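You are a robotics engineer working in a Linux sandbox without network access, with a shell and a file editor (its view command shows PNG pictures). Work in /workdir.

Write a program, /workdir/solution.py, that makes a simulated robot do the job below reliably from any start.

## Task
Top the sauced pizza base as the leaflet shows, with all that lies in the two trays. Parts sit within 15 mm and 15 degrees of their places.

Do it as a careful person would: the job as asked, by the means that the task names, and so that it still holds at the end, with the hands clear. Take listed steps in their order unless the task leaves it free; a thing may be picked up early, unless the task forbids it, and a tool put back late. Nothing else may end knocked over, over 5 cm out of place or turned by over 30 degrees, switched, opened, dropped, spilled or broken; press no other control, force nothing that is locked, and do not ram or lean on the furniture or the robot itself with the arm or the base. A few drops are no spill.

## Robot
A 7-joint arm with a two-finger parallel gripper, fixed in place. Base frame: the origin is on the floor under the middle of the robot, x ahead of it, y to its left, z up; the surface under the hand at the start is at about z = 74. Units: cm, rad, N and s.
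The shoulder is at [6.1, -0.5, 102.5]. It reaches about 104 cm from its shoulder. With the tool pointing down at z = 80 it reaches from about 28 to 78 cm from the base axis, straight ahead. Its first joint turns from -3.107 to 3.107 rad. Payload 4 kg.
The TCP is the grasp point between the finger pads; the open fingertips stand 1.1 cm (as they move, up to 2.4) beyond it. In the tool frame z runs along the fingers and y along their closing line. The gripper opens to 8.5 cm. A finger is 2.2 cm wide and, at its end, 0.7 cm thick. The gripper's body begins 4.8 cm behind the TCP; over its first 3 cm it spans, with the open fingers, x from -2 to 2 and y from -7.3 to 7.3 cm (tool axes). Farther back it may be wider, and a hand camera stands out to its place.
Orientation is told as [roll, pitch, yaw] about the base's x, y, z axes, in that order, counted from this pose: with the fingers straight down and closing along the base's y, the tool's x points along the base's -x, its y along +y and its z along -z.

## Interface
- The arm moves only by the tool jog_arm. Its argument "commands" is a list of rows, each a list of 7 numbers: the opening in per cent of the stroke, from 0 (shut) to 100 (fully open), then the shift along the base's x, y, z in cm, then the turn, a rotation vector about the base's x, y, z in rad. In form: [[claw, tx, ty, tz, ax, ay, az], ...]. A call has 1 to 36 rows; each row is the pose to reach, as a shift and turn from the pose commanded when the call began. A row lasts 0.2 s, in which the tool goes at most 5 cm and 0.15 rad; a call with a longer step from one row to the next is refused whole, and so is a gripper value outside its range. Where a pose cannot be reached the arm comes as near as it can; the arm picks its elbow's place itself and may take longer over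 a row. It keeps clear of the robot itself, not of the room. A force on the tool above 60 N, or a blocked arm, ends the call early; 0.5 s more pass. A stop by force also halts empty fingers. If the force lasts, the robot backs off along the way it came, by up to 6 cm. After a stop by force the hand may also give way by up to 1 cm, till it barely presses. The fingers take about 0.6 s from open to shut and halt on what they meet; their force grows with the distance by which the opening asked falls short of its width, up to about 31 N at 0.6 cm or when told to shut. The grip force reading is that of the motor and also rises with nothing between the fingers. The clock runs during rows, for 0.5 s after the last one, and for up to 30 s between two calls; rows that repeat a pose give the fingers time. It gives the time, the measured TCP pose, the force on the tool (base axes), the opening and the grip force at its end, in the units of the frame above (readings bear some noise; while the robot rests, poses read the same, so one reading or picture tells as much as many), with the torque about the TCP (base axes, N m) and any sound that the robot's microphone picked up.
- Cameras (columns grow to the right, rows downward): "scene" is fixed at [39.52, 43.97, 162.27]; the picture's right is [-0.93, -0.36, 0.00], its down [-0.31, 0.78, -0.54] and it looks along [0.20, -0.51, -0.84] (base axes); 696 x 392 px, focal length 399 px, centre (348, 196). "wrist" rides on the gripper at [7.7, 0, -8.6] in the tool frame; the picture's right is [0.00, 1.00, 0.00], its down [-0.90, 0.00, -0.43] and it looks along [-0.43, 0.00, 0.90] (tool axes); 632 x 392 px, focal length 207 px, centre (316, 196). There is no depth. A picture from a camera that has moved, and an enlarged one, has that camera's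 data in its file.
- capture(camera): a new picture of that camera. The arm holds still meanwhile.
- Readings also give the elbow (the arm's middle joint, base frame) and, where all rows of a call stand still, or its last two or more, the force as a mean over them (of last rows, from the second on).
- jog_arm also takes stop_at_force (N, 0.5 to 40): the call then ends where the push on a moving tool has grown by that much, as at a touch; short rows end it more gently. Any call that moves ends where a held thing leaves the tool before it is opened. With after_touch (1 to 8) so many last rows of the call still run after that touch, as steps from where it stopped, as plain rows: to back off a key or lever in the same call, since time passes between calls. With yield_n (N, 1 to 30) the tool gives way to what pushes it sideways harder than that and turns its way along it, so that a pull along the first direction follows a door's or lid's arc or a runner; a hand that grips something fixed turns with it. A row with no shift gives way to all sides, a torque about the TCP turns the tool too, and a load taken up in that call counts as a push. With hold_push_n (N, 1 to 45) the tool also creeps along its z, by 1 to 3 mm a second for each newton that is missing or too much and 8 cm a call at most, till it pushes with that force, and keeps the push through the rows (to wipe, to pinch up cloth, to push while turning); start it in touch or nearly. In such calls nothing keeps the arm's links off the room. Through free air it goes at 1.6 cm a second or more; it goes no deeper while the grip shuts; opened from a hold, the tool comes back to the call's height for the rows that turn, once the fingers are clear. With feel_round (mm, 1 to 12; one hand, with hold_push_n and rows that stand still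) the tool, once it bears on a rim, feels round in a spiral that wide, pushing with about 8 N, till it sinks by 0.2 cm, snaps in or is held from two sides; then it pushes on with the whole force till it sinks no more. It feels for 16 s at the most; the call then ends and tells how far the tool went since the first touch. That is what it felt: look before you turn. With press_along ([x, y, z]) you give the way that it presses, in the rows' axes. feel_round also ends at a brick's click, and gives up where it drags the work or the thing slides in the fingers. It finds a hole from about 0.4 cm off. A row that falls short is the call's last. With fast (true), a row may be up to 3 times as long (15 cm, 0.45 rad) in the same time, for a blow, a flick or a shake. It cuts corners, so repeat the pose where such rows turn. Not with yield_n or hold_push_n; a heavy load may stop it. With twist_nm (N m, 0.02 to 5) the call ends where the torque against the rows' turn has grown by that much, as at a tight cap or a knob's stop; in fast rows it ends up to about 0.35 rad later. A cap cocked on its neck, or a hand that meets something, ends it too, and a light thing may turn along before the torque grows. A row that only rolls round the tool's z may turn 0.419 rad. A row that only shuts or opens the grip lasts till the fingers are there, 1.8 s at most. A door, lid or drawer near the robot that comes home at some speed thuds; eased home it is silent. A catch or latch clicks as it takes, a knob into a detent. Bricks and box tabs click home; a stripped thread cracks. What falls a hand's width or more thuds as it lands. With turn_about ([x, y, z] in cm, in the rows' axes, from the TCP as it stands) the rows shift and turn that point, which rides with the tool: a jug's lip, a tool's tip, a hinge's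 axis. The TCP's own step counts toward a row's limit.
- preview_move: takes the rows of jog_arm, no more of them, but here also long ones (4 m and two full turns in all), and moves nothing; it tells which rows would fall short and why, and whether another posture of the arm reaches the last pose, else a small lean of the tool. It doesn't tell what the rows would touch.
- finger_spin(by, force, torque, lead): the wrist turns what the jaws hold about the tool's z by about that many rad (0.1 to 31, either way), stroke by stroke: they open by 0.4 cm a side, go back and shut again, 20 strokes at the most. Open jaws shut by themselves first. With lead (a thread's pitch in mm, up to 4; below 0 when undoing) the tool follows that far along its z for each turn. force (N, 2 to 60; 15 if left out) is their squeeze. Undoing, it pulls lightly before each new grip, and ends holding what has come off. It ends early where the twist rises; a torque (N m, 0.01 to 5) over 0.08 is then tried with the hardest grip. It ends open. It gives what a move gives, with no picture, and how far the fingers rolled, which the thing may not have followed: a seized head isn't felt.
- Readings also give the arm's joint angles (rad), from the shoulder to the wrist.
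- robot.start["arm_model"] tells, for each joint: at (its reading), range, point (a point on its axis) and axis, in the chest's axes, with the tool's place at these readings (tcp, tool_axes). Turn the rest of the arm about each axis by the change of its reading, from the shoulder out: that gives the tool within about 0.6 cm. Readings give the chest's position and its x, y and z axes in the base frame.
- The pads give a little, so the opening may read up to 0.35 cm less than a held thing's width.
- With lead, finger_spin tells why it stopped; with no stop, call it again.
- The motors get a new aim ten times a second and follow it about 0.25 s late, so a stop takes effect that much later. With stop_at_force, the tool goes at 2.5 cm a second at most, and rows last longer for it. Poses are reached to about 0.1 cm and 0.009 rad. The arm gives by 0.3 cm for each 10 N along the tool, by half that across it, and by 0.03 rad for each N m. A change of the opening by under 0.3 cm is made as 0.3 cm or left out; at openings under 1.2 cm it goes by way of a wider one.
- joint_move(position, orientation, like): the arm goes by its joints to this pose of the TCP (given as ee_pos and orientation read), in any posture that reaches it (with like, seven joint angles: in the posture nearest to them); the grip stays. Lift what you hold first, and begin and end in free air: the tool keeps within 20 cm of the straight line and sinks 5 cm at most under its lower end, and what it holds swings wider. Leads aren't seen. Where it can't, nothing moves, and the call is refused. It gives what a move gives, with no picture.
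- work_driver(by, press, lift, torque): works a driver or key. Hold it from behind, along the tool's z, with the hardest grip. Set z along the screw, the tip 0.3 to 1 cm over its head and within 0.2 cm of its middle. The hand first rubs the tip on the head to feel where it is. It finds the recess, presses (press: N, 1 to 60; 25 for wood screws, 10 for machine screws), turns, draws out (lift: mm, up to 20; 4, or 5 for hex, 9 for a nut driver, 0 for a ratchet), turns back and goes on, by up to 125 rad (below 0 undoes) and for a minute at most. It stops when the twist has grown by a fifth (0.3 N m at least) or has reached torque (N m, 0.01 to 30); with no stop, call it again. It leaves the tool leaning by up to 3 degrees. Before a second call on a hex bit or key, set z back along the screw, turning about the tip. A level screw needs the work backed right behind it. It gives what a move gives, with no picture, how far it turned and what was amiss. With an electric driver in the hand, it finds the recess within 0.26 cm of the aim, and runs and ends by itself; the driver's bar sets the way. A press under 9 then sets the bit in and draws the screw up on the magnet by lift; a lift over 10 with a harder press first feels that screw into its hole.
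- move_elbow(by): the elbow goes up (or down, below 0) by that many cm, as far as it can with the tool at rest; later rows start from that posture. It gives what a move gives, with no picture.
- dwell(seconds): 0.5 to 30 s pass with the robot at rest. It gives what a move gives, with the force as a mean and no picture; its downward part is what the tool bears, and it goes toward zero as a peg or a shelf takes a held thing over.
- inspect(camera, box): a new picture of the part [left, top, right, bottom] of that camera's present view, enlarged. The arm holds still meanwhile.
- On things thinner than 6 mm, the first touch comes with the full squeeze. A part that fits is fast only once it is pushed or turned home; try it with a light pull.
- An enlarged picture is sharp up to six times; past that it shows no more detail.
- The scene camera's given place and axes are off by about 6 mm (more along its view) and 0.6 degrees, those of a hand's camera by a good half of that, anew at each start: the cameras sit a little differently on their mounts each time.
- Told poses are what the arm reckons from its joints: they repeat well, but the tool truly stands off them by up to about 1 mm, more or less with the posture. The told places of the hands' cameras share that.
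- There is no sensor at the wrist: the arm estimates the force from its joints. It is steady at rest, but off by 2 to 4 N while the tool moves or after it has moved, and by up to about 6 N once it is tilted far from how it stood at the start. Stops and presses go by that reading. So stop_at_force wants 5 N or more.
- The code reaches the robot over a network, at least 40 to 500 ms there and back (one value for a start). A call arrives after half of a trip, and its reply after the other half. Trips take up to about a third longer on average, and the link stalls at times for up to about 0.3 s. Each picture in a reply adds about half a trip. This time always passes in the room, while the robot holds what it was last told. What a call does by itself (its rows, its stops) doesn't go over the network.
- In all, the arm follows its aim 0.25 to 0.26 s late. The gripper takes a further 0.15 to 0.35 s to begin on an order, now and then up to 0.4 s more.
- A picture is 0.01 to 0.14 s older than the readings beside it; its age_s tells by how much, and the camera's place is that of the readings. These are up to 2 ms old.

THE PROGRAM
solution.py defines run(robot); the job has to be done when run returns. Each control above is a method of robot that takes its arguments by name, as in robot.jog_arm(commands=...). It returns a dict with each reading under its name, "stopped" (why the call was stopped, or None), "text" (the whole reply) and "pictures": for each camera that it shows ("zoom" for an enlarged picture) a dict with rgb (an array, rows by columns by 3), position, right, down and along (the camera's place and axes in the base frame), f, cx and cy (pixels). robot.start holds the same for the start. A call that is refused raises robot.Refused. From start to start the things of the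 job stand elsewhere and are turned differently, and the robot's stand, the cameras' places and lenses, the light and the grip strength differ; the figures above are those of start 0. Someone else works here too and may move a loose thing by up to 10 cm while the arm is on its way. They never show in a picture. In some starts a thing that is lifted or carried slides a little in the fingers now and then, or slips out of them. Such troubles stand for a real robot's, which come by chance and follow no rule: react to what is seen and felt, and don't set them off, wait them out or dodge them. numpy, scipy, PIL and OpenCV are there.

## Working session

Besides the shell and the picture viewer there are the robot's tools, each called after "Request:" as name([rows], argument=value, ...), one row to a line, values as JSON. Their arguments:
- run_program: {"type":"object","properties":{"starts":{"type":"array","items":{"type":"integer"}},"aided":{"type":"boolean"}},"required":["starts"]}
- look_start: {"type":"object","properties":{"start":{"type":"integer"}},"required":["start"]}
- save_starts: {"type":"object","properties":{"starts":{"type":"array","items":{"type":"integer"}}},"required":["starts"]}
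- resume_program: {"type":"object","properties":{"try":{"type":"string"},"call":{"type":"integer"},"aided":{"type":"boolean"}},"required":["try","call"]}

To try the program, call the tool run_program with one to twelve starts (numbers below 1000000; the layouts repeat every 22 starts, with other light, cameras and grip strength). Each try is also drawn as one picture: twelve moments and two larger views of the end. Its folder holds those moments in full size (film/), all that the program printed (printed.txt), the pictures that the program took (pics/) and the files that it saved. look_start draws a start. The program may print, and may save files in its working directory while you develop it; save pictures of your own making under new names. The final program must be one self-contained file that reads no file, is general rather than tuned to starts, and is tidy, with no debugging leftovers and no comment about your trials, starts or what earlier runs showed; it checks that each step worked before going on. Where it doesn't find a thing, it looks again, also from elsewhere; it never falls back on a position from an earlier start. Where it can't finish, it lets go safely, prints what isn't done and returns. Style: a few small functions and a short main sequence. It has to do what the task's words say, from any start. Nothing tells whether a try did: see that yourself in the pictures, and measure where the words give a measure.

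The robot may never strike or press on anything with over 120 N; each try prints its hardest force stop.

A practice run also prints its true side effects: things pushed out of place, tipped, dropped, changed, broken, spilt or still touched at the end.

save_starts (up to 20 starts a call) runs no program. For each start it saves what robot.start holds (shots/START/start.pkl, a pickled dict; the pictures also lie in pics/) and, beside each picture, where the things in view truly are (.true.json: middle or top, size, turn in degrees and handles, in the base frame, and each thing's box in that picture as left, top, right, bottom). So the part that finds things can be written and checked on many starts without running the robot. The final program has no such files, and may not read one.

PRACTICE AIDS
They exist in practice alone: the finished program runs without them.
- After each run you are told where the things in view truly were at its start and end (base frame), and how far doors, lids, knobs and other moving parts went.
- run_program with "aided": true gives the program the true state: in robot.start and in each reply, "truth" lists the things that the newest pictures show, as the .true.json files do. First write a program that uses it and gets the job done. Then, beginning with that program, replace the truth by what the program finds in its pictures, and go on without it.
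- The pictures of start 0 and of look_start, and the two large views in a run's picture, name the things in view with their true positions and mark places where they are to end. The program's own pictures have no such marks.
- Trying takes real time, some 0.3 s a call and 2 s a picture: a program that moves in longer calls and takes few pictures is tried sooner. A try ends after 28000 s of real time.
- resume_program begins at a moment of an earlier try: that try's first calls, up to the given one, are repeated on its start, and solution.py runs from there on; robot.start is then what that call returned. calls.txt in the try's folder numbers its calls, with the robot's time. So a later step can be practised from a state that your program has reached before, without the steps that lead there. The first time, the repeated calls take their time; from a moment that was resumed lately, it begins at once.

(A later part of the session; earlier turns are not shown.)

```bash
cd /workdir && ls && ls dev runs && cat dev/main.py
```

```text
dev
pics
runs
shots
solution.py
start0
dev:
aided.py
build.sh
ev1.py
ev2.py
gripstat.py
leaf.png
lib.py
m_scene0.png
m_scene1.png
m_wrist0.png
m_wrist1.png
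main.py
main_v1.py
mont.py
olstat.py
rect.py
series.py
show1.py
show2.py
sweep.py
sweep_base.py
sweep_show.py
t.png
tile.py
vis.py
wrap.py
z.png

runs:
002_start1
003_start1
003_start4
004_start0
005_start0
005_start1
005_start2
005_start3
005_start4
006_start0
006_start1
006_start2
007_start2
008_start0
008_start2
009_start2
010_start0
010_start2
010_start8
011_start0
012_start0
012_start1
012_start2
012_start8
013_start3
013_start5
013_start6
013_start7
014_start7
015_start7
016_start7
017_start7
018_start7
019_start7
020_start7
021_start7
022_start7
023_start24
023_start28
023_start7
023_start8
024_start7
025_start7
026_start28
026_start29
026_start7
026_start8
"""Top the sauced pizza base as the HOUSE PIZZA leaflet shows.

Parts are found by their round outlines in the hand camera's pictures.
Lengths are in cm and angles in rad, in the robot's base frame.
"""
from collections import namedtuple

import cv2
import numpy as np
from scipy.optimize import least_squares
from scipy.spatial.transform import Rotation

# outline: height of the round edge that the camera sees; squeeze: opening asked for the grip;
# tip_gap: height of the fingertips over the part's foot.
Kind = namedtuple("Kind", "name radius height outline squeeze tip_gap")
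TOMATO = Kind("tomato slice", 2.5, 1.0, 1.0, 4.7, 0.2)
MOZZARELLA = Kind("mozzarella slice", 1.75, 1.2, 1.2, 3.05, 0.25)
SAUSAGE = Kind("sausage ball", 1.5, 2.6, 1.65, 2.45, 0.7)
OLIVE = Kind("olive half", 1.08, 1.2, 0.15, 1.7, 0.25)

# The leaflet's steps. A place lies at a distance and bearing from the base's middle and at a
# level over the sauce; "jaws" is the bearing of the closing line that leaves the fingers room.
Place = namedtuple("Place", "kind distance bearing level jaws")
QUARTER = np.pi / 2
STACKS = [(d, i * QUARTER) for d, i in ((7.2, 3), (0.0, 0.5), (7.2, 2), (7.2, 0), (7.2, 1))]
PLAN = (
    [Place(TOMATO, d, b, 0.0, b + QUARTER) for d, b in STACKS]
    + [Place(MOZZARELLA, d, -b, TOMATO.height, b + QUARTER) for d, b in STACKS]
    + [Place(SAUSAGE, 8.0, i * QUARTER, 0.0, i * QUARTER) for i in (0.5, 1.5, 3.5, 2.5)]
    + [Place(OLIVE, 0.0, 0.0, TOMATO.height + MOZZARELLA.height, QUARTER)]
)

SAUCE_RADIUS, BASE_RADIUS = 10.65, 12.1
SAUCE_OVER_TRAY = 0.7
BOARD_HALF = (16.0, 42.0)
STROKE = 8.5
PIXELS_PER_CM = 10
TOOL_DOWN = np.diag([-1.0, 1.0, -1.0])
ELBOW_UP = [0.0, 0.5, 0.0, 1.5, 0.0, 1.2, 0.0]
SEATED, BELONGS = 0.75, 1.3
TRIES_PER_PLACE = 8


class Unfinished(Exception):
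    """The job cannot be carried on."""


def unit(angle):
    return np.array([np.cos(angle), np.sin(angle)])


def gap(a, b):
    """Level distance between two points."""
    return float(np.hypot(a[0] - b[0], a[1] - b[1]))


def tip_length(opening, lean):
    """How far the lowest corner of the fingertips stands under the TCP."""
    along = np.interp(opening, [2, 3, 4, 5, 6, 7, 8.5], [2.41, 2.35, 2.23, 2.07, 1.86, 1.6, 1.08])
    return along * np.cos(lean) + 1.1 * np.sin(lean)


# ---------------------------------------------------------------- the arm

class Arm:
    """Moves the tool, given by its position, its yaw and its lean about the closing line."""

    def __init__(self, robot):
        self.robot = robot
        self.opening = STROKE
        self.camera_error = np.zeros(6)
        model = robot.start["arm_model"]
        shoulder, elbow, wrist = np.array(model["point"])[[1, 3, 5]]
        self.shoulder = shoulder + robot.start["chest position"]
        self.reach = np.linalg.norm(elbow - shoulder) + np.linalg.norm(wrist - elbow) - 2.5
        self.hand_length = np.linalg.norm(wrist - model["tcp"])
        self.take_reading(robot.start)

    def take_reading(self, reading):
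        """Count further moves from the pose that was measured."""
        self.reading, self.picture = reading, None
        self.position = np.array(reading["ee_pos"])
        self.angles = np.array(reading["orientation"])
        self.angles[2] %= 2 * np.pi

    @property
    def yaw(self):
        return self.angles[2]

    @property
    def lean(self):
        return self.angles[1]

    def move(self, position, yaw=None, lean=None, speed=18.0, **options):
        """Go in a straight line, starting and ending gently; tell whether the tool got there."""
        position = np.array(position, float)
        angles = np.array([0.0, self.lean if lean is None else lean, self.yaw if yaw is None else yaw])
        shift, turn = position - self.position, angles - self.angles
        count = int(1.6 * max(np.linalg.norm(shift) / (0.2 * speed), np.linalg.norm(turn) / 0.145)) + 1
        if count > 36:
            _, half_lean, half_yaw = self.angles + turn / 2
            return (self.move(self.position + shift / 2, half_yaw, half_lean, speed, **options)
                    and self.move(position, angles[2], angles[1], speed, **options))
        back = Rotation.from_euler("xyz", self.angles).inv()
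        rows = [[100 * self.opening / STROKE, *(shift * t),
                 *(Rotation.from_euler("xyz", self.angles + turn * t) * back).as_rotvec()]
                for t in (1 - np.cos(np.pi * np.arange(1, count + 1) / count)) / 2]
        self.take_reading(self.robot.jog_arm(commands=np.array(rows).tolist(), **options))
        arrived = not self.reading["stopped"] and np.linalg.norm(self.position - position) < 0.5
        if arrived:
            self.position, self.angles = position, angles
        return arrived

    def move_z(self, z, **options):
        return self.move([*self.position[:2], z], **options)

    def set_opening(self, opening):
        self.opening, self.picture = opening, None
        self.reading = self.robot.jog_arm(commands=[[100 * opening / STROKE, 0, 0, 0, 0, 0, 0]])
        if self.reading["stopped"]:
            self.take_reading(self.reading)

    def raise_elbow(self, position):
        """Go by the joints to a posture that leaves the wrist free to turn both ways."""
        self.take_reading(self.robot.joint_move(position=[float(v) for v in position],
                                                orientation=[0.0, 0.0, np.pi], like=ELBOW_UP))

    def outward_yaw(self, point):
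        """The yaw at which the camera stands on the far side of the fingers."""
        return np.pi + np.arctan2(point[1] - self.shoulder[1], point[0] - self.shoulder[0])

    def lean_to_reach(self, point, yaw):
        """The least lean that brings a point within reach, or None."""
        for lean in np.arange(0, 0.55, 0.03):
            wrist = point + self.hand_length * np.append(np.sin(lean) * unit(yaw), np.cos(lean))
            if np.linalg.norm(wrist - self.shoulder) < self.reach:
                return lean
        return None

    def look(self):
        """The hand camera's picture from the present pose."""
        if self.picture is None:
            self.picture = self.robot.capture(camera="wrist")["pictures"]["wrist"]
        tool = Rotation.from_euler("xyz", self.reading["orientation"]).as_matrix() @ TOOL_DOWN
        return corrected({**self.picture, "tool": tool}, self.camera_error)


# ---------------------------------------------------------------- seeing

def corrected(picture, error):
    """The picture with its camera shifted and turned by an error given in the tool's axes."""
    turn = Rotation.from_rotvec(picture["tool"] @ error[3:])
    axes = {name: turn.apply(picture[name]) for name in ("right", "down", "along")}
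    return {**picture, **axes, "position": picture["position"] + picture["tool"] @ error[:3]}


def project(picture, points):
    rays = np.asarray(points) - picture["position"]
    scale = picture["f"] / np.maximum(rays @ picture["along"], 1e-3)
    return picture["cx"] + scale * (rays @ picture["right"]), picture["cy"] + scale * (rays @ picture["down"])


def on_level(picture, pixel, z):
    """Where the ray through a pixel meets the height z."""
    ray = (picture["along"] + picture["right"] * (pixel[0] - picture["cx"]) / picture["f"]
           + picture["down"] * (pixel[1] - picture["cy"]) / picture["f"])
    return picture["position"] + ray * (z - picture["position"][2]) / ray[2]


def top_view(picture, middle, half, z):
    """The level z seen from straight above: its colours, its points and which are in view."""
    steps = np.arange(-round(half * PIXELS_PER_CM), round(half * PIXELS_PER_CM) + 1) / PIXELS_PER_CM
    points = np.stack(np.meshgrid(middle[0] + steps, middle[1] + steps, [z], indexing="ij"), -1)[:, :, 0]
    u, v = (np.float32(c - 0.5) for c in project(picture, points))
    rgb = np.float32(picture["rgb"])
    grey = rgb[(rgb.min(2) > 0.75 * rgb.max(2)) & (rgb.min(2) > 60) & (rgb.max(2) < 245)]
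    if len(grey):
        rgb *= grey.mean() / grey.mean(0)
    rows, columns = rgb.shape[:2]
    seen = (u > 1) & (u < columns - 2) & (v > 1) & (v < 0.72 * rows)
    return cv2.remap(rgb, u, v, cv2.INTER_LINEAR, borderMode=cv2.BORDER_REPLICATE), points, seen


def edges(image, seen):
    """Edges as complex numbers: the angle is twice their normal's, the size nears 1 where sharp."""
    smooth = cv2.GaussianBlur(16 * np.sqrt(image), (0, 0), 1.0)
    slope = (cv2.Sobel(smooth, -1, 0, 1) + 1j * cv2.Sobel(smooth, -1, 1, 0)) / 8
    return seen * (slope ** 2).sum(2) / ((np.abs(slope) ** 2).sum(2) + 2.5 ** 2)


def find_circles(image, points, seen, radius, least_score, least_seen):
    """Middles of the round outlines of a radius, with their scores, best first."""
    size = int(radius * PIXELS_PER_CM) + 4
    x, y = np.mgrid[-size:size + 1, -size:size + 1]
    ring = np.exp(-0.5 * ((np.hypot(x, y) - radius * PIXELS_PER_CM) / 1.2) ** 2)
    ring /= ring.sum()
    wanted, found = ring * np.exp(2j * np.arctan2(y, x)), edges(image, seen)

    def summed(field, kernel):
        return cv2.filter2D(np.float32(field), -1, np.float32(kernel), borderType=cv2.BORDER_CONSTANT)

    score = summed(found.real, wanted.real) + summed(found.imag, wanted.imag)
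    score /= np.maximum(summed(seen, ring), least_seen)
    circles = []
    for i, j in np.argwhere((score == cv2.dilate(score, np.ones((17, 17)))) & (score > least_score)):
        near = np.s_[max(i - 5, 0):i + 6, max(j - 5, 0):j + 6]
        weight = np.maximum(score[near] - 0.85 * score[i, j], 0)
        circles.append((score[i, j], np.tensordot(weight, points[near], 2) / weight.sum()))
    return sorted(circles, key=lambda circle: -circle[0])


def ring_colour(image, points, middle, inner, outer):
    distance = np.hypot(points[..., 0] - middle[0], points[..., 1] - middle[1])
    return np.median(image[(distance >= inner) & (distance < outer)], axis=0) + 1


def looks_like(kind, inside, rim, around):
    """Whether the colours inside an outline, at its rim and around it fit the kind."""
    red, green, blue = rim if kind is TOMATO else inside
    if kind is TOMATO:
        return red > 1.04 * green and green - blue < 0.4 * (red - green)
    if kind is MOZZARELLA:
        return red < 1.2 * green and green > 0.97 * blue and green > 0.85 * around[1]
    if kind is SAUSAGE:
        return 1.25 * green < red < 2.0 * green and green - blue > 0.4 * (red - green)
    return red < 1.3 * green and red < 0.7 * around[0]


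def find_parts(picture, kind, middle, half, foot_z):
    """Middles of the outlines of a kind's parts that stand at foot_z, the nearest first."""
    image, points, seen = top_view(picture, middle, half + 1.5 * kind.radius, foot_z + kind.outline)
    parts = []
    for _, at in find_circles(image, points, seen, kind.radius, 0.55, 0.85):
        colours = [ring_colour(image, points, at, a * kind.radius, b * kind.radius)
                   for a, b in ((0, 0.8), (0.8, 0.95), (1.1, 1.35))]
        if gap(at, middle) < half and looks_like(kind, *colours):
            parts.append(at)
    return sorted(parts, key=lambda at: gap(at, middle))


def find_sauce(picture, middle, half, z, least_seen=0.6):
    """The score and middle of the sauced circle, or None."""
    image, points, seen = top_view(picture, middle, half + BASE_RADIUS, z)
    for score, at in find_circles(image, points, seen, SAUCE_RADIUS, 0.55, least_seen):
        inside, crust = (ring_colour(image[seen], points[seen], at, SAUCE_RADIUS + a, SAUCE_RADIUS + b)
                         for a, b in ((-0.9, -0.3), (0.3, 0.9)))
        if inside[0] / inside[1] > 1.3 * crust[0] / crust[1]:
            return score, at
    return None


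def triangulate(sightings, z_near):
    """The point where two sightings (picture, point) cross, and by how much they miss."""
    def apart(z):
        first, second = (on_level(picture, project(picture, at), z) for picture, at in sightings)
        return first - second, (first + second) / 2

    miss, rate = apart(z_near)[0], apart(z_near + 1)[0] - apart(z_near)[0]
    miss, point = apart(z_near - miss @ rate / (rate @ rate))
    return point, np.linalg.norm(miss)


# ---------------------------------------------------------------- the work place

class Bench:
    """What is known of the base, the trays and the places that are filled."""

    def __init__(self, middle):
        self.base = self.board = middle[:2]
        self.tray_z = middle[2] - SAUCE_OVER_TRAY
        self.turn = 0.0
        self.filled = []

    @property
    def sauce_z(self):
        return self.tray_z + SAUCE_OVER_TRAY

    def foot(self, place):
        return np.append(self.base + place.distance * unit(place.bearing + self.turn), self.sauce_z + place.level)

    def level_at(self, point):
        return self.sauce_z if gap(point, self.base) < BASE_RADIUS else self.tray_z

    def beside(self, ahead, left):
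        return self.board + ahead * unit(self.turn) + left * unit(self.turn + QUARTER)

    def on_board(self, point):
        return all(abs((point[:2] - self.board) @ unit(self.turn + i * QUARTER)) < BOARD_HALF[i] for i in (0, 1))

    def is_loose(self, kind, point):
        return all(place.kind is not kind or gap(point, self.foot(place)) > BELONGS for place in self.filled)

    def clear_z(self):
        """A height that clears the crust and every part that may be passed."""
        tops = [self.foot(place)[2] + place.kind.height for place in self.filled]
        return max([self.tray_z + SAUSAGE.height] + tops) + 0.9


def look_down(arm, bench, point, height=22.0, yaw=np.pi):
    """A picture of the things round a point, from a height over the trays."""
    target = np.append(point[:2] + 4 * unit(yaw), bench.tray_z + height)
    if arm.position[2] < bench.clear_z() + 4:
        arm.move_z(bench.clear_z() + 5)
    if np.linalg.norm(target - arm.position) > 1.5 or abs(yaw - arm.yaw) > 0.05:
        arm.move(target, yaw, 0.0)
    if abs(arm.reading["joint angles"][2]) > 0.4 and yaw == np.pi and height > 20:
        arm.raise_elbow(arm.position)
    return arm.look()


def find_bench(arm):
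    """Find the base from high over the table, and the way the board lies."""
    arm.move_z(max(arm.position[2], 110.0))
    for spot in ((54, 5), (52, 28), (52, -22), (40, 5), (60, 5)):
        arm.raise_elbow([*spot, 112.0])
        picture = arm.look()
        found = [find_sauce(picture, spot, 32, z) for z in np.arange(72.0, 82.0, 0.75)]
        if any(found):
            bench = Bench(max(filter(None, found), key=lambda circle: circle[0])[1])
            image, points, seen = top_view(picture, bench.base, 38, bench.tray_z)
            seen &= np.abs(points[..., 0] - bench.base[0]) < BOARD_HALF[0]
            bench.turn = np.angle((edges(image, seen) ** 2).sum()) / 4
            return bench
    raise Unfinished("the pizza base was not found")


def calibrate(arm, bench):
    """Fit the camera's seat on the hand and the trays' height to views of the slices."""
    tracks = []
    for left, yaw in ((-24, 2 * QUARTER), (-14, QUARTER), (14, 3 * QUARTER), (24, 2 * QUARTER), (0, 2 * QUARTER)):
        picture = look_down(arm, bench, bench.beside(0, left), 20.0 if left else 26.0, yaw)
        for kind in (TOMATO, MOZZARELLA):
            for at in filter(bench.on_board, find_parts(picture, kind, bench.board, 42, bench.tray_z)):
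                track = next((t for t in tracks if t[0] is kind and gap(t[1], at) < 2.5), None)
                if track is None:
                    track = (kind, at, [])
                    tracks.append(track)
                track[2].append((picture, project(picture, at)))

    def disagreement(values):
        error = np.insert(values[:5], 2, 0.0)
        misses = [0.03 * error / [0.4, 0.4, 0.4, 0.008, 0.008, 0.008]]
        for kind, _, sightings in tracks:
            points = np.array([on_level(corrected(picture, error), pixel, values[5] + kind.outline)
                               for picture, pixel in sightings])
            misses.append((points - points.mean(0)).ravel())
        return np.concatenate(misses)

    if sum(len(track[2]) > 1 for track in tracks) < 3:
        raise Unfinished("too few slices were found in the trays")
    fit = least_squares(disagreement, [0, 0, 0, 0, 0, bench.tray_z], loss="soft_l1", f_scale=0.1)
    arm.camera_error, bench.tray_z = np.insert(fit.x[:5], 2, 0.0), fit.x[5]


def feel_tray(arm, bench):
    """Touch the tray on both sides of a slice, so that heights hold for the fingertips."""
    for _ in range(TRIES_PER_PLACE):
        part = find_loose(arm, bench, TOMATO)
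        if part is None or approach(arm, bench, TOMATO, part) is None:
            continue
        tip = tip_length(arm.opening, arm.lean)
        arm.move_z(bench.tray_z + tip - 1.5, speed=0.8, stop_at_force=6)
        error = arm.position[2] - tip + 0.03 - bench.tray_z
        if arm.reading["stopped"] and abs(error) < 1.0:
            bench.tray_z += error
            arm.camera_error[2] -= error
            return
    raise Unfinished("the tray could not be felt")


def watch_base(bench, picture, least_seen=0.6):
    """Bring the base's position up to date; tell whether it was seen."""
    sauce = find_sauce(picture, bench.base, 12, bench.sauce_z, least_seen)
    if sauce and (least_seen > 0.5 or gap(sauce[1], bench.base) > 1.0):
        bench.base = sauce[1][:2]
    return sauce is not None


def is_seated(arm, bench, place, limit):
    """Whether a part lies in its place, looking from elsewhere if it isn't seen."""
    for height, yaw in ((20.0, np.pi), (14.0, 1.3 * np.pi), (17.0, 0.7 * np.pi)):
        picture = look_down(arm, bench, bench.base, height, yaw)
        watch_base(bench, picture)
        foot = bench.foot(place)
        if find_parts(picture, place.kind, foot, limit, foot[2]):
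            return True
    return False


def find_loose(arm, bench, kind):
    """The part of a kind that is nearest to the base's middle and in no place yet, or None."""
    views = [(0, 0, 20.0), (0, 24, 22.0), (0, -24, 22.0), (0, 0, 13.0),
             (-4, 26, 13.0), (-4, -26, 13.0), (4, 14, 15.0), (4, -14, 15.0)]
    for ahead, left, height in views:
        picture = look_down(arm, bench, bench.beside(ahead, left), height)
        parts = (find_parts(picture, kind, bench.base, BASE_RADIUS, bench.sauce_z)
                 + find_parts(picture, kind, bench.base, 48, bench.tray_z))
        for at in parts:
            on_its_level = abs(at[2] - kind.outline - bench.level_at(at)) < 0.1
            if on_its_level and bench.on_board(at) and bench.is_loose(kind, at):
                return at
    return None


# ---------------------------------------------------------------- picking and placing

def grip_pose(arm, picture, kind, at, opening):
    """The yaw and lean, within reach, at which the fingers come down on the barest ground."""
    image, points, seen = top_view(picture, at, 6, at[2] - kind.outline + 0.4)
    clutter = np.abs(edges(image, seen)) ** 2
    offset = points[..., :2] - at[:2]
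    choices = []
    for swing in np.radians(np.arange(-90, 91, 10)):
        yaw = arm.outward_yaw(at) + swing
        lean = arm.lean_to_reach(at + [0, 0, 7], yaw)
        if lean is not None:
            across, along = np.abs(offset @ unit(yaw)), np.abs(offset @ unit(yaw + QUARTER))
            under = (across < 1.4) & (along > kind.radius + 0.5) & (along < opening / 2 + 1.1)
            choices.append((clutter[under].mean() + 0.04 * abs(swing) + 0.5 * lean, yaw, lean))
    return min(choices)[1:] if choices else None


def approach(arm, bench, kind, at):
    """Bring the open fingers just over a part; give the middle of its foot, or None."""
    arm.opening = 2 * kind.radius + 1.3
    foot_z = at[2] - kind.outline
    hover_z = max(foot_z + 7.5, bench.clear_z() + 3)
    yaw = arm.outward_yaw(at)
    spot = np.append(at[:2] + 6.5 * unit(yaw), hover_z)
    arm.move(spot, yaw, arm.lean_to_reach(spot, yaw) or 0.0)
    first = arm.look()
    seen = find_parts(first, kind, at, 3.0, foot_z)
    pose = grip_pose(arm, first, kind, seen[0], arm.opening) if seen else None
    if pose is None or not arm.move([*seen[0][:2], hover_z], *pose):
        return None
    if not arm.move_z(foot_z + kind.height + 0.8 + tip_length(arm.opening, arm.lean), speed=6):
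        return None
    second = arm.look()
    again = find_parts(second, kind, seen[0], 1.6, foot_z)
    if not again:
        return None
    at, miss = triangulate([(first, seen[0]), (second, again[0])], seen[0][2])
    if miss > 0.4:
        return None
    if abs(at[2] - seen[0][2]) < 0.35:
        at = (seen[0] + again[0]) / 2
    return at - [0, 0, kind.outline]


def holds(arm, kind, drop):
    """Whether the part is in the hand, its foot `drop` under the TCP: felt, or else seen."""
    if kind is not TOMATO:
        return arm.reading["grasp_force"] > 2.0
    return bool(find_parts(arm.look(), kind, arm.position, 1.2, arm.position[2] - drop))


def carry(arm, kind, drop, foot, yaw=None, speed=14.0):
    """Bring the held part's foot to a point; tell whether it is still in the hand there."""
    for _ in range(4):
        arrived = arm.move(np.add(foot, [0, 0, drop]), yaw, speed=speed)
        if not holds(arm, kind, drop):
            return False
        if arrived:
            return True
    return False


def pick(arm, bench, kind, at):
    """Grip a part and lift it; give how far its foot hangs under the TCP, or None."""
    foot = approach(arm, bench, kind, at)
    if foot is None:
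        return None
    drop = kind.tip_gap + tip_length(kind.squeeze + 0.2, arm.lean)
    arm.move([*foot[:2], arm.position[2]])
    if not arm.move(foot + [0, 0, drop], speed=2.0, stop_at_force=6):
        return None
    arm.set_opening(kind.squeeze)
    arm.reading = arm.robot.dwell(seconds=1.5)
    return drop if carry(arm, kind, drop, [*foot[:2], bench.clear_z()], speed=5.0) else None


def put(arm, bench, place, drop):
    """Carry the held part over its place and lower it."""
    yaw = place.jaws + bench.turn + QUARTER
    yaw += np.pi * round((np.pi + 0.05 * (arm.yaw - np.pi) - yaw) / np.pi)
    for _ in range(3):
        foot = bench.foot(place)
        if not carry(arm, place.kind, drop, [*foot[:2], bench.clear_z()], yaw):
            return
        watch_base(bench, arm.look(), least_seen=0.25)
        if gap(foot, bench.foot(place)) < 0.1:
            break
    for _ in range(2):
        if arm.move_z(foot[2] + drop + 0.15, speed=2.5, stop_at_force=6) or "left" not in str(arm.reading["stopped"]):
            return


def let_go(arm, bench, kind):
    """Open the fingers and draw them straight up."""
    arm.set_opening(max(arm.opening, 2 * kind.radius + 1.0))
    if arm.position[2] < bench.clear_z() + 4:
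        arm.move_z(bench.clear_z() + 5, speed=8.0)


def fill(arm, bench, place):
    """Put a part into a place and see that it lies there."""
    for _ in range(TRIES_PER_PLACE):
        at = find_loose(arm, bench, place.kind)
        if at is None:
            break
        drop = pick(arm, bench, place.kind, at)
        if drop is not None:
            put(arm, bench, place, drop)
        let_go(arm, bench, place.kind)
        if drop is not None and is_seated(arm, bench, place, SEATED):
            bench.filled.append(place)
            return
    raise Unfinished(f"a {place.kind.name} could not be put in its place")


def run(robot):
    arm = Arm(robot)
    try:
        bench = find_bench(arm)
        calibrate(arm, bench)
        feel_tray(arm, bench)
        for place in PLAN:
            fill(arm, bench, place)
        print("The pizza is topped.")
    except Unfinished as reason:
        print("Not done:", reason)
```

```bash
cd /workdir && cat dev/wrap.py dev/build.sh dev/sweep.py dev/sweep_base.py dev/sweep_show.py dev/show1.py dev/show2.py
```

```text
# ======== development wrapper
import pickle as _pk, functools as _ft
_LOG=[]; _ST={'truth':None,'tag':'','t':0}
np.set_printoptions(precision=2,suppress=True,linewidth=200)
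_out=[]
def _p(*a): _out.append(' '.join(str(x) for x in a))
class _R:
    def __init__(s,r): s._r=r; s.start=r.start; s.Refused=r.Refused; s.last=r.start; s.n=0
    def __getattr__(s,n):
        f=getattr(s._r,n)
        def g(**k):
            r=f(**k); s.n+=1
            if 'ee_pos' in r: s.last=r; _ST['t']=r['time_s']
            if r.get('stopped'): _p('   stop#%d'%s.n,r['stopped'][:62],r['ee_pos'],'w',r['gripper_width'],r['grasp_force'],'F',r['force'])
            if 'out of reach' in r['text']: _p('   REACH#%d'%s.n,r['ee_pos'],r['joint angles'])
            if 'sound' in r['text'] or 'thud' in r['text']: _p('   SOUND',[l for l in r['text'].split('\n') if 'sound' in l or 'thud' in l])
            if n=='capture':
                T=r.get('truth'); _ST['truth']=T['things'] if isinstance(T,dict) else T
            if n=='dwell': _p('   grip#%d'%s.n,'%.2f/%.1f > %.2f/%.1f'%(*_ST.get('g',(0,0)),r['gripper_width'],r['grasp_force']))
            if 'ee_pos' in r: _ST['g']=(r['gripper_width'],r['grasp_force'])
            _ST['n']=s.n
            return r
        return g
def _true(kind,at):
    T=[t for t in (_ST['truth'] or []) if kind.name in t['name']]
    if not T or at is None: return ''
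    t=min(T,key=lambda t:gap(t['centre'],at)); return 'true %s tilt %s'%(np.array(t['centre'][:2]+[t['foot_top_z'][0]])-at,t['tilt'])
_look=Arm.look
def _l(s):
    new=s.picture is None
    p=_look(s)
    if not new: return p
    import sys
    _LOG.append(dict(tag=sys._getframe(1).f_code.co_name+'/'+sys._getframe(2).f_code.co_name,pic={**p,'rgb':None},png=cv2.imencode('.png',p['rgb'])[1],truth=_ST['truth'],ee=s.position.copy(),ang=s.angles.copy(),w=s.opening,n=_ST['n']))
    return p
Arm.look=_l
def _hook(name,fmt):
    if name not in globals(): return
    f=globals()[name]
    def g(*a,**k):
        r=f(*a,**k); m=fmt(r,*a)
        if m: _p('%s#%d'%(name,_ST['n']),m)
        return r
    globals()[name]=g
_hook('find_bench',lambda r,arm:'%s z %.2f turn %.3f'%(r.base,r.tray_z,r.turn))
_hook('calibrate',lambda r,arm,b:'%s %s z %.2f'%(arm.camera_error[:3],arm.camera_error[3:]*57.3,b.tray_z))
_hook('feel_tray',lambda r,arm,b:'z %.2f'%b.tray_z)
_hook('approach',lambda r,arm,b,kind,at,*x:'%s %s -> %s yaw %.0f lean %.0f %s'%(kind.name[:3],at,r,arm.yaw*57.3,arm.lean*57.3,_true(kind,r if r is not None else at)))
_hook('find_loose',lambda r,arm,b,kind,*x:'NONE '+kind.name if r is None else '')
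_hook('holds',lambda r,arm,kind,drop,*x:('' if r else 'EMPTY ')+'%s %s %s'%(arm.reading['gripper_width'],arm.reading['grasp_force'],_true(kind,arm.position-[0,0,drop]) if kind is TOMATO else ''))
_hook('is_seated',lambda r,arm,b,place,*x:'%s %s base %s %s t=%.0f'%(r,place.kind.name[:3],b.base,_true(place.kind,b.foot(place)),_ST['t']))
_run=run
def run(robot):
    try: _run(_R(robot))
    finally:
        _pk.dump(_LOG,open('log.pkl','wb')); open('trace.txt','w').write('\n'.join(_out)+'\n')
cd /workdir; cat dev/main.py dev/wrap.py > solution.py
import numpy as np, pickle
from scipy.spatial.transform import Rotation as Rot
class A:
    def __init__(s,robot):
        s.r=robot; s.last=robot.start; s.w=8.5
    @property
    def p(s): return np.array(s.last['ee_pos'])
    def jog(s,rows,**k):
        s.last=s.r.jog_arm(commands=[[float(v) for v in r] for r in rows],**k); return s.last
    def go(s,p=None,yaw=None,w=None,step=4.0,hold=0,**k):
        if w is not None: s.w=w
        d=np.zeros(3) if p is None else np.array(p)-s.p
        R=Rot.from_euler('xyz',s.last['orientation'])
        y0=s.last['orientation'][2]
        dy=0 if yaw is None else (yaw-y0+np.pi)%(2*np.pi)-np.pi
        j7=s.last['joint angles'][6]
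        if abs(j7+dy)>3.0: dy-=2*np.pi*np.sign(dy)
        fix=(Rot.from_euler('z',y0)*R.inv()).as_rotvec()
        n=int(max(1,np.ceil(np.linalg.norm(d)/step),np.ceil(abs(dy)/0.14)))
        rows=[[s.w/8.5*100,*(d*t),*(Rot.from_euler('z',dy*t)*Rot.from_rotvec(fix*t)).as_rotvec()] for t in np.arange(1,n+1)/n]
        rows+=[rows[-1]]*hold
        return s.jog(rows,**k)
    def grip(s,w,n=2):
        s.w=w; return s.jog([[w/8.5*100,0,0,0,0,0,0]]*n)
    def show(s,tag=''):
        l=s.last; print(tag,'t',l['time_s'],l['ee_pos'],l['orientation'],'F',l['force'],'w',l['gripper_width'],'g',l['grasp_force'],'stop',l['stopped'])
def near(a,name,p):
    r=a.r.capture(camera='wrist')
    T=r['truth']; T=T['things'] if isinstance(T,dict) else T
    c=[t for t in T if t['name'].find(name)>=0]
    return sorted(c,key=lambda t:np.linalg.norm(np.array(t['centre'][:2])-p[:2]))
def tip(w): return np.interp(w,[0,2,3,4,5,6,7,8.5],[2.4,2.41,2.35,2.23,2.07,1.86,1.6,1.08])

def run(robot):
    a=A(robot); D=[]; rng=np.random.default_rng(int(abs(robot.start['ee_pos'][0])*100))
    for name,d,up,seqs in PLAN:
      a.last=robot.joint_move(position=[52,5,112],orientation=[0,0,3.14159],like=[0,.5,0,1.5,0,1.2,0])
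      M=[t for t in near(a,name,np.array([6,0])) if np.hypot(t['centre'][0]-6,t['centre'][1])<69.5]
      for pi,(t,asks) in enumerate(zip(M,seqs)):
        c=np.array(t['centre'])
        for k in range(2):
            a.go([c[0],c[1],84],np.pi,w=d+1.2); a.go([c[0],c[1],c[2]+4],np.pi)
            c0=c; c=np.array(near(a,name,c)[0]['centre'])
            if np.linalg.norm(c-c0)<.3: break
        else: a.go([c[0],c[1],84],np.pi); continue
        for w in asks:
            a.go([c[0],c[1],75.8+up+tip(w)+rng.uniform(-.08,.12)],np.pi+rng.uniform(-.07,.07),w=d+1.2,hold=1)
            l0=a.last; l=a.grip(w,1); r=robot.dwell(seconds=1.0)
            D.append(dict(name=name,piece=pi,ask=w,w0=l0['gripper_width'],z=l0['ee_pos'][2],yaw=l0['orientation'][2],dt=l['time_s']-l0['time_s'],dd=r['time_s']-l['time_s'],w1=l['gripper_width'],f1=l['grasp_force'],L=bool(l['stopped']),w2=r['gripper_width'],f2=r['grasp_force']))
            a.grip(d+1.2,1)
            if r['grasp_force']<.5 and w<d-.32: break
        a.go([c[0],c[1],84],np.pi)
    pickle.dump(D,open('stat.pkl','wb'))
def up(x,n,k): return [round(x-.05*i,2) for i in range(n) for _ in range(k)]
PLAN=[('mozz',3.6,.25,[up(3.55,9,3)]*3+[[3.0]*10+[2.9]*8,[3.05]*10+[2.95]*8]),
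      ('saus',3.05,.7,[up(3.05,8,3)]*2),('oli',2.1,.25,[up(2.1,7,3)])]
import numpy as np, pickle
from scipy.spatial.transform import Rotation as Rot
class A:
    def __init__(s,robot):
        s.r=robot; s.last=robot.start; s.w=8.5
    @property
    def p(s): return np.array(s.last['ee_pos'])
    def jog(s,rows,**k):
        s.last=s.r.jog_arm(commands=[[float(v) for v in r] for r in rows],**k); return s.last
    def go(s,p=None,yaw=None,w=None,step=4.0,hold=0,**k):
        if w is not None: s.w=w
        d=np.zeros(3) if p is None else np.array(p)-s.p
        R=Rot.from_euler('xyz',s.last['orientation'])
        y0=s.last['orientation'][2]
        dy=0 if yaw is None else (yaw-y0+np.pi)%(2*np.pi)-np.pi
        j7=s.last['joint angles'][6]
        if abs(j7+dy)>3.0: dy-=2*np.pi*np.sign(dy)
        fix=(Rot.from_euler('z',y0)*R.inv()).as_rotvec()
        n=int(max(1,np.ceil(np.linalg.norm(d)/step),np.ceil(abs(dy)/0.14)))
        rows=[[s.w/8.5*100,*(d*t),*(Rot.from_euler('z',dy*t)*Rot.from_rotvec(fix*t)).as_rotvec()] for t in np.arange(1,n+1)/n]
        rows+=[rows[-1]]*hold
        return s.jog(rows,**k)
    def grip(s,w,n=2):
        s.w=w; return s.jog([[w/8.5*100,0,0,0,0,0,0]]*n)
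    def show(s,tag=''):
        l=s.last; print(tag,'t',l['time_s'],l['ee_pos'],l['orientation'],'F',l['force'],'w',l['gripper_width'],'g',l['grasp_force'],'stop',l['stopped'])
def near(a,name,p):
    r=a.r.capture(camera='wrist')
    T=r['truth']; T=T['things'] if isinstance(T,dict) else T
    c=[t for t in T if t['name'].find(name)>=0]
    return sorted(c,key=lambda t:np.linalg.norm(np.array(t['centre'][:2])-p[:2]))
def tip(w): return np.interp(w,[0,2,3,4,5,6,7,8.5],[2.4,2.41,2.35,2.23,2.07,1.86,1.6,1.08])

def run(robot):
    a=A(robot); D=[]; rng=np.random.default_rng(int(abs(robot.start['ee_pos'][0])*100))
    for name,d,up,seqs in PLAN:
      a.last=robot.joint_move(position=[52,5,112],orientation=[0,0,3.14159],like=[0,.5,0,1.5,0,1.2,0])
      M=[t for t in near(a,name,np.array([6,0])) if np.hypot(t['centre'][0]-6,t['centre'][1])<70.5]
      for pi,(t,asks) in enumerate(zip(M,seqs)):
        c=np.array(t['centre'])
        for k in range(2):
            a.go([c[0],c[1],84],np.pi,w=d+1.2); a.go([c[0],c[1],c[2]+4],np.pi)
            c0=c; c=np.array(near(a,name,c)[0]['centre'])
            if np.linalg.norm(c-c0)<.3: break
        else: a.go([c[0],c[1],84],np.pi); continue
        for w in asks:
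            a.go([c[0],c[1],75.8+up+tip(w)+rng.uniform(-.08,.12)],np.pi+rng.uniform(-.07,.07),w=d+1.2,hold=1)
            l0=a.last; l=a.grip(w,1); r=robot.dwell(seconds=1.0)
            D.append(dict(name=name,piece=pi,ask=w,w0=l0['gripper_width'],z=l0['ee_pos'][2],yaw=l0['orientation'][2],dt=l['time_s']-l0['time_s'],dd=r['time_s']-l['time_s'],w1=l['gripper_width'],f1=l['grasp_force'],L=bool(l['stopped']),w2=r['gripper_width'],f2=r['grasp_force']))
            a.grip(d+1.2,1)
            if r['grasp_force']<.5 and w<d-.32: break
        a.go([c[0],c[1],84],np.pi)
    a.grip(0,1); print('shut',robot.dwell(seconds=1.0)['grasp_force'])
    pickle.dump(D,open('stat.pkl','wb'))
def up(x,n,k): return [round(x-.05*i,2) for i in range(n) for _ in range(k)]
import pickle,sys,itertools
for f in sys.argv[1:]:
    D=pickle.load(open(f,'rb')); print('==',f)
    for k,g in itertools.groupby(D,lambda d:(d['name'],d['piece'])):
        o=[]
        for ask,h in itertools.groupby(g,lambda d:d['ask']):
            s=[]
            for d in h:
                same=abs(d['w1']-d['w2'])<.06 and abs(d['f1']-d['f2'])<1.8
                s.append(('' if same else '[%.2f/%.0f]'%(d['w1'],d['f1']))+'%.2f/%.1f'%(d['w2'],d['f2'])+('L' if d['L'] else '')+('T' if d['dt']>d['dd']+.1 else ''))
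            o.append('%.2f: '%ask+' '.join(s))
        print(k[0][0]+str(k[1]),' | '.join(o))
import pickle,sys,cv2,numpy as np
sys.path.insert(0,'dev')
import main as M
L=pickle.load(open(sys.argv[1],'rb'))
for i,e in enumerate(L):
    print(i,e['n'],e['tag'],np.round(e['ee'],1),np.round(e['ang'],2),e['w'])
import pickle,sys,cv2,numpy as np
L=pickle.load(open(sys.argv[1],'rb'))
ims=[]
for i in map(int,sys.argv[3:]):
    e=L[i]; im=cv2.imdecode(e['png'],1)[...,::-1].copy()
    cv2.putText(im,str(i),(5,20),0,0.7,(0,255,0),2)
    ims.append(im)
while len(ims)%2: ims.append(ims[0]*0)
cv2.imwrite(sys.argv[2],np.vstack([np.hstack(ims[i:i+2]) for i in range(0,len(ims),2)]))
```

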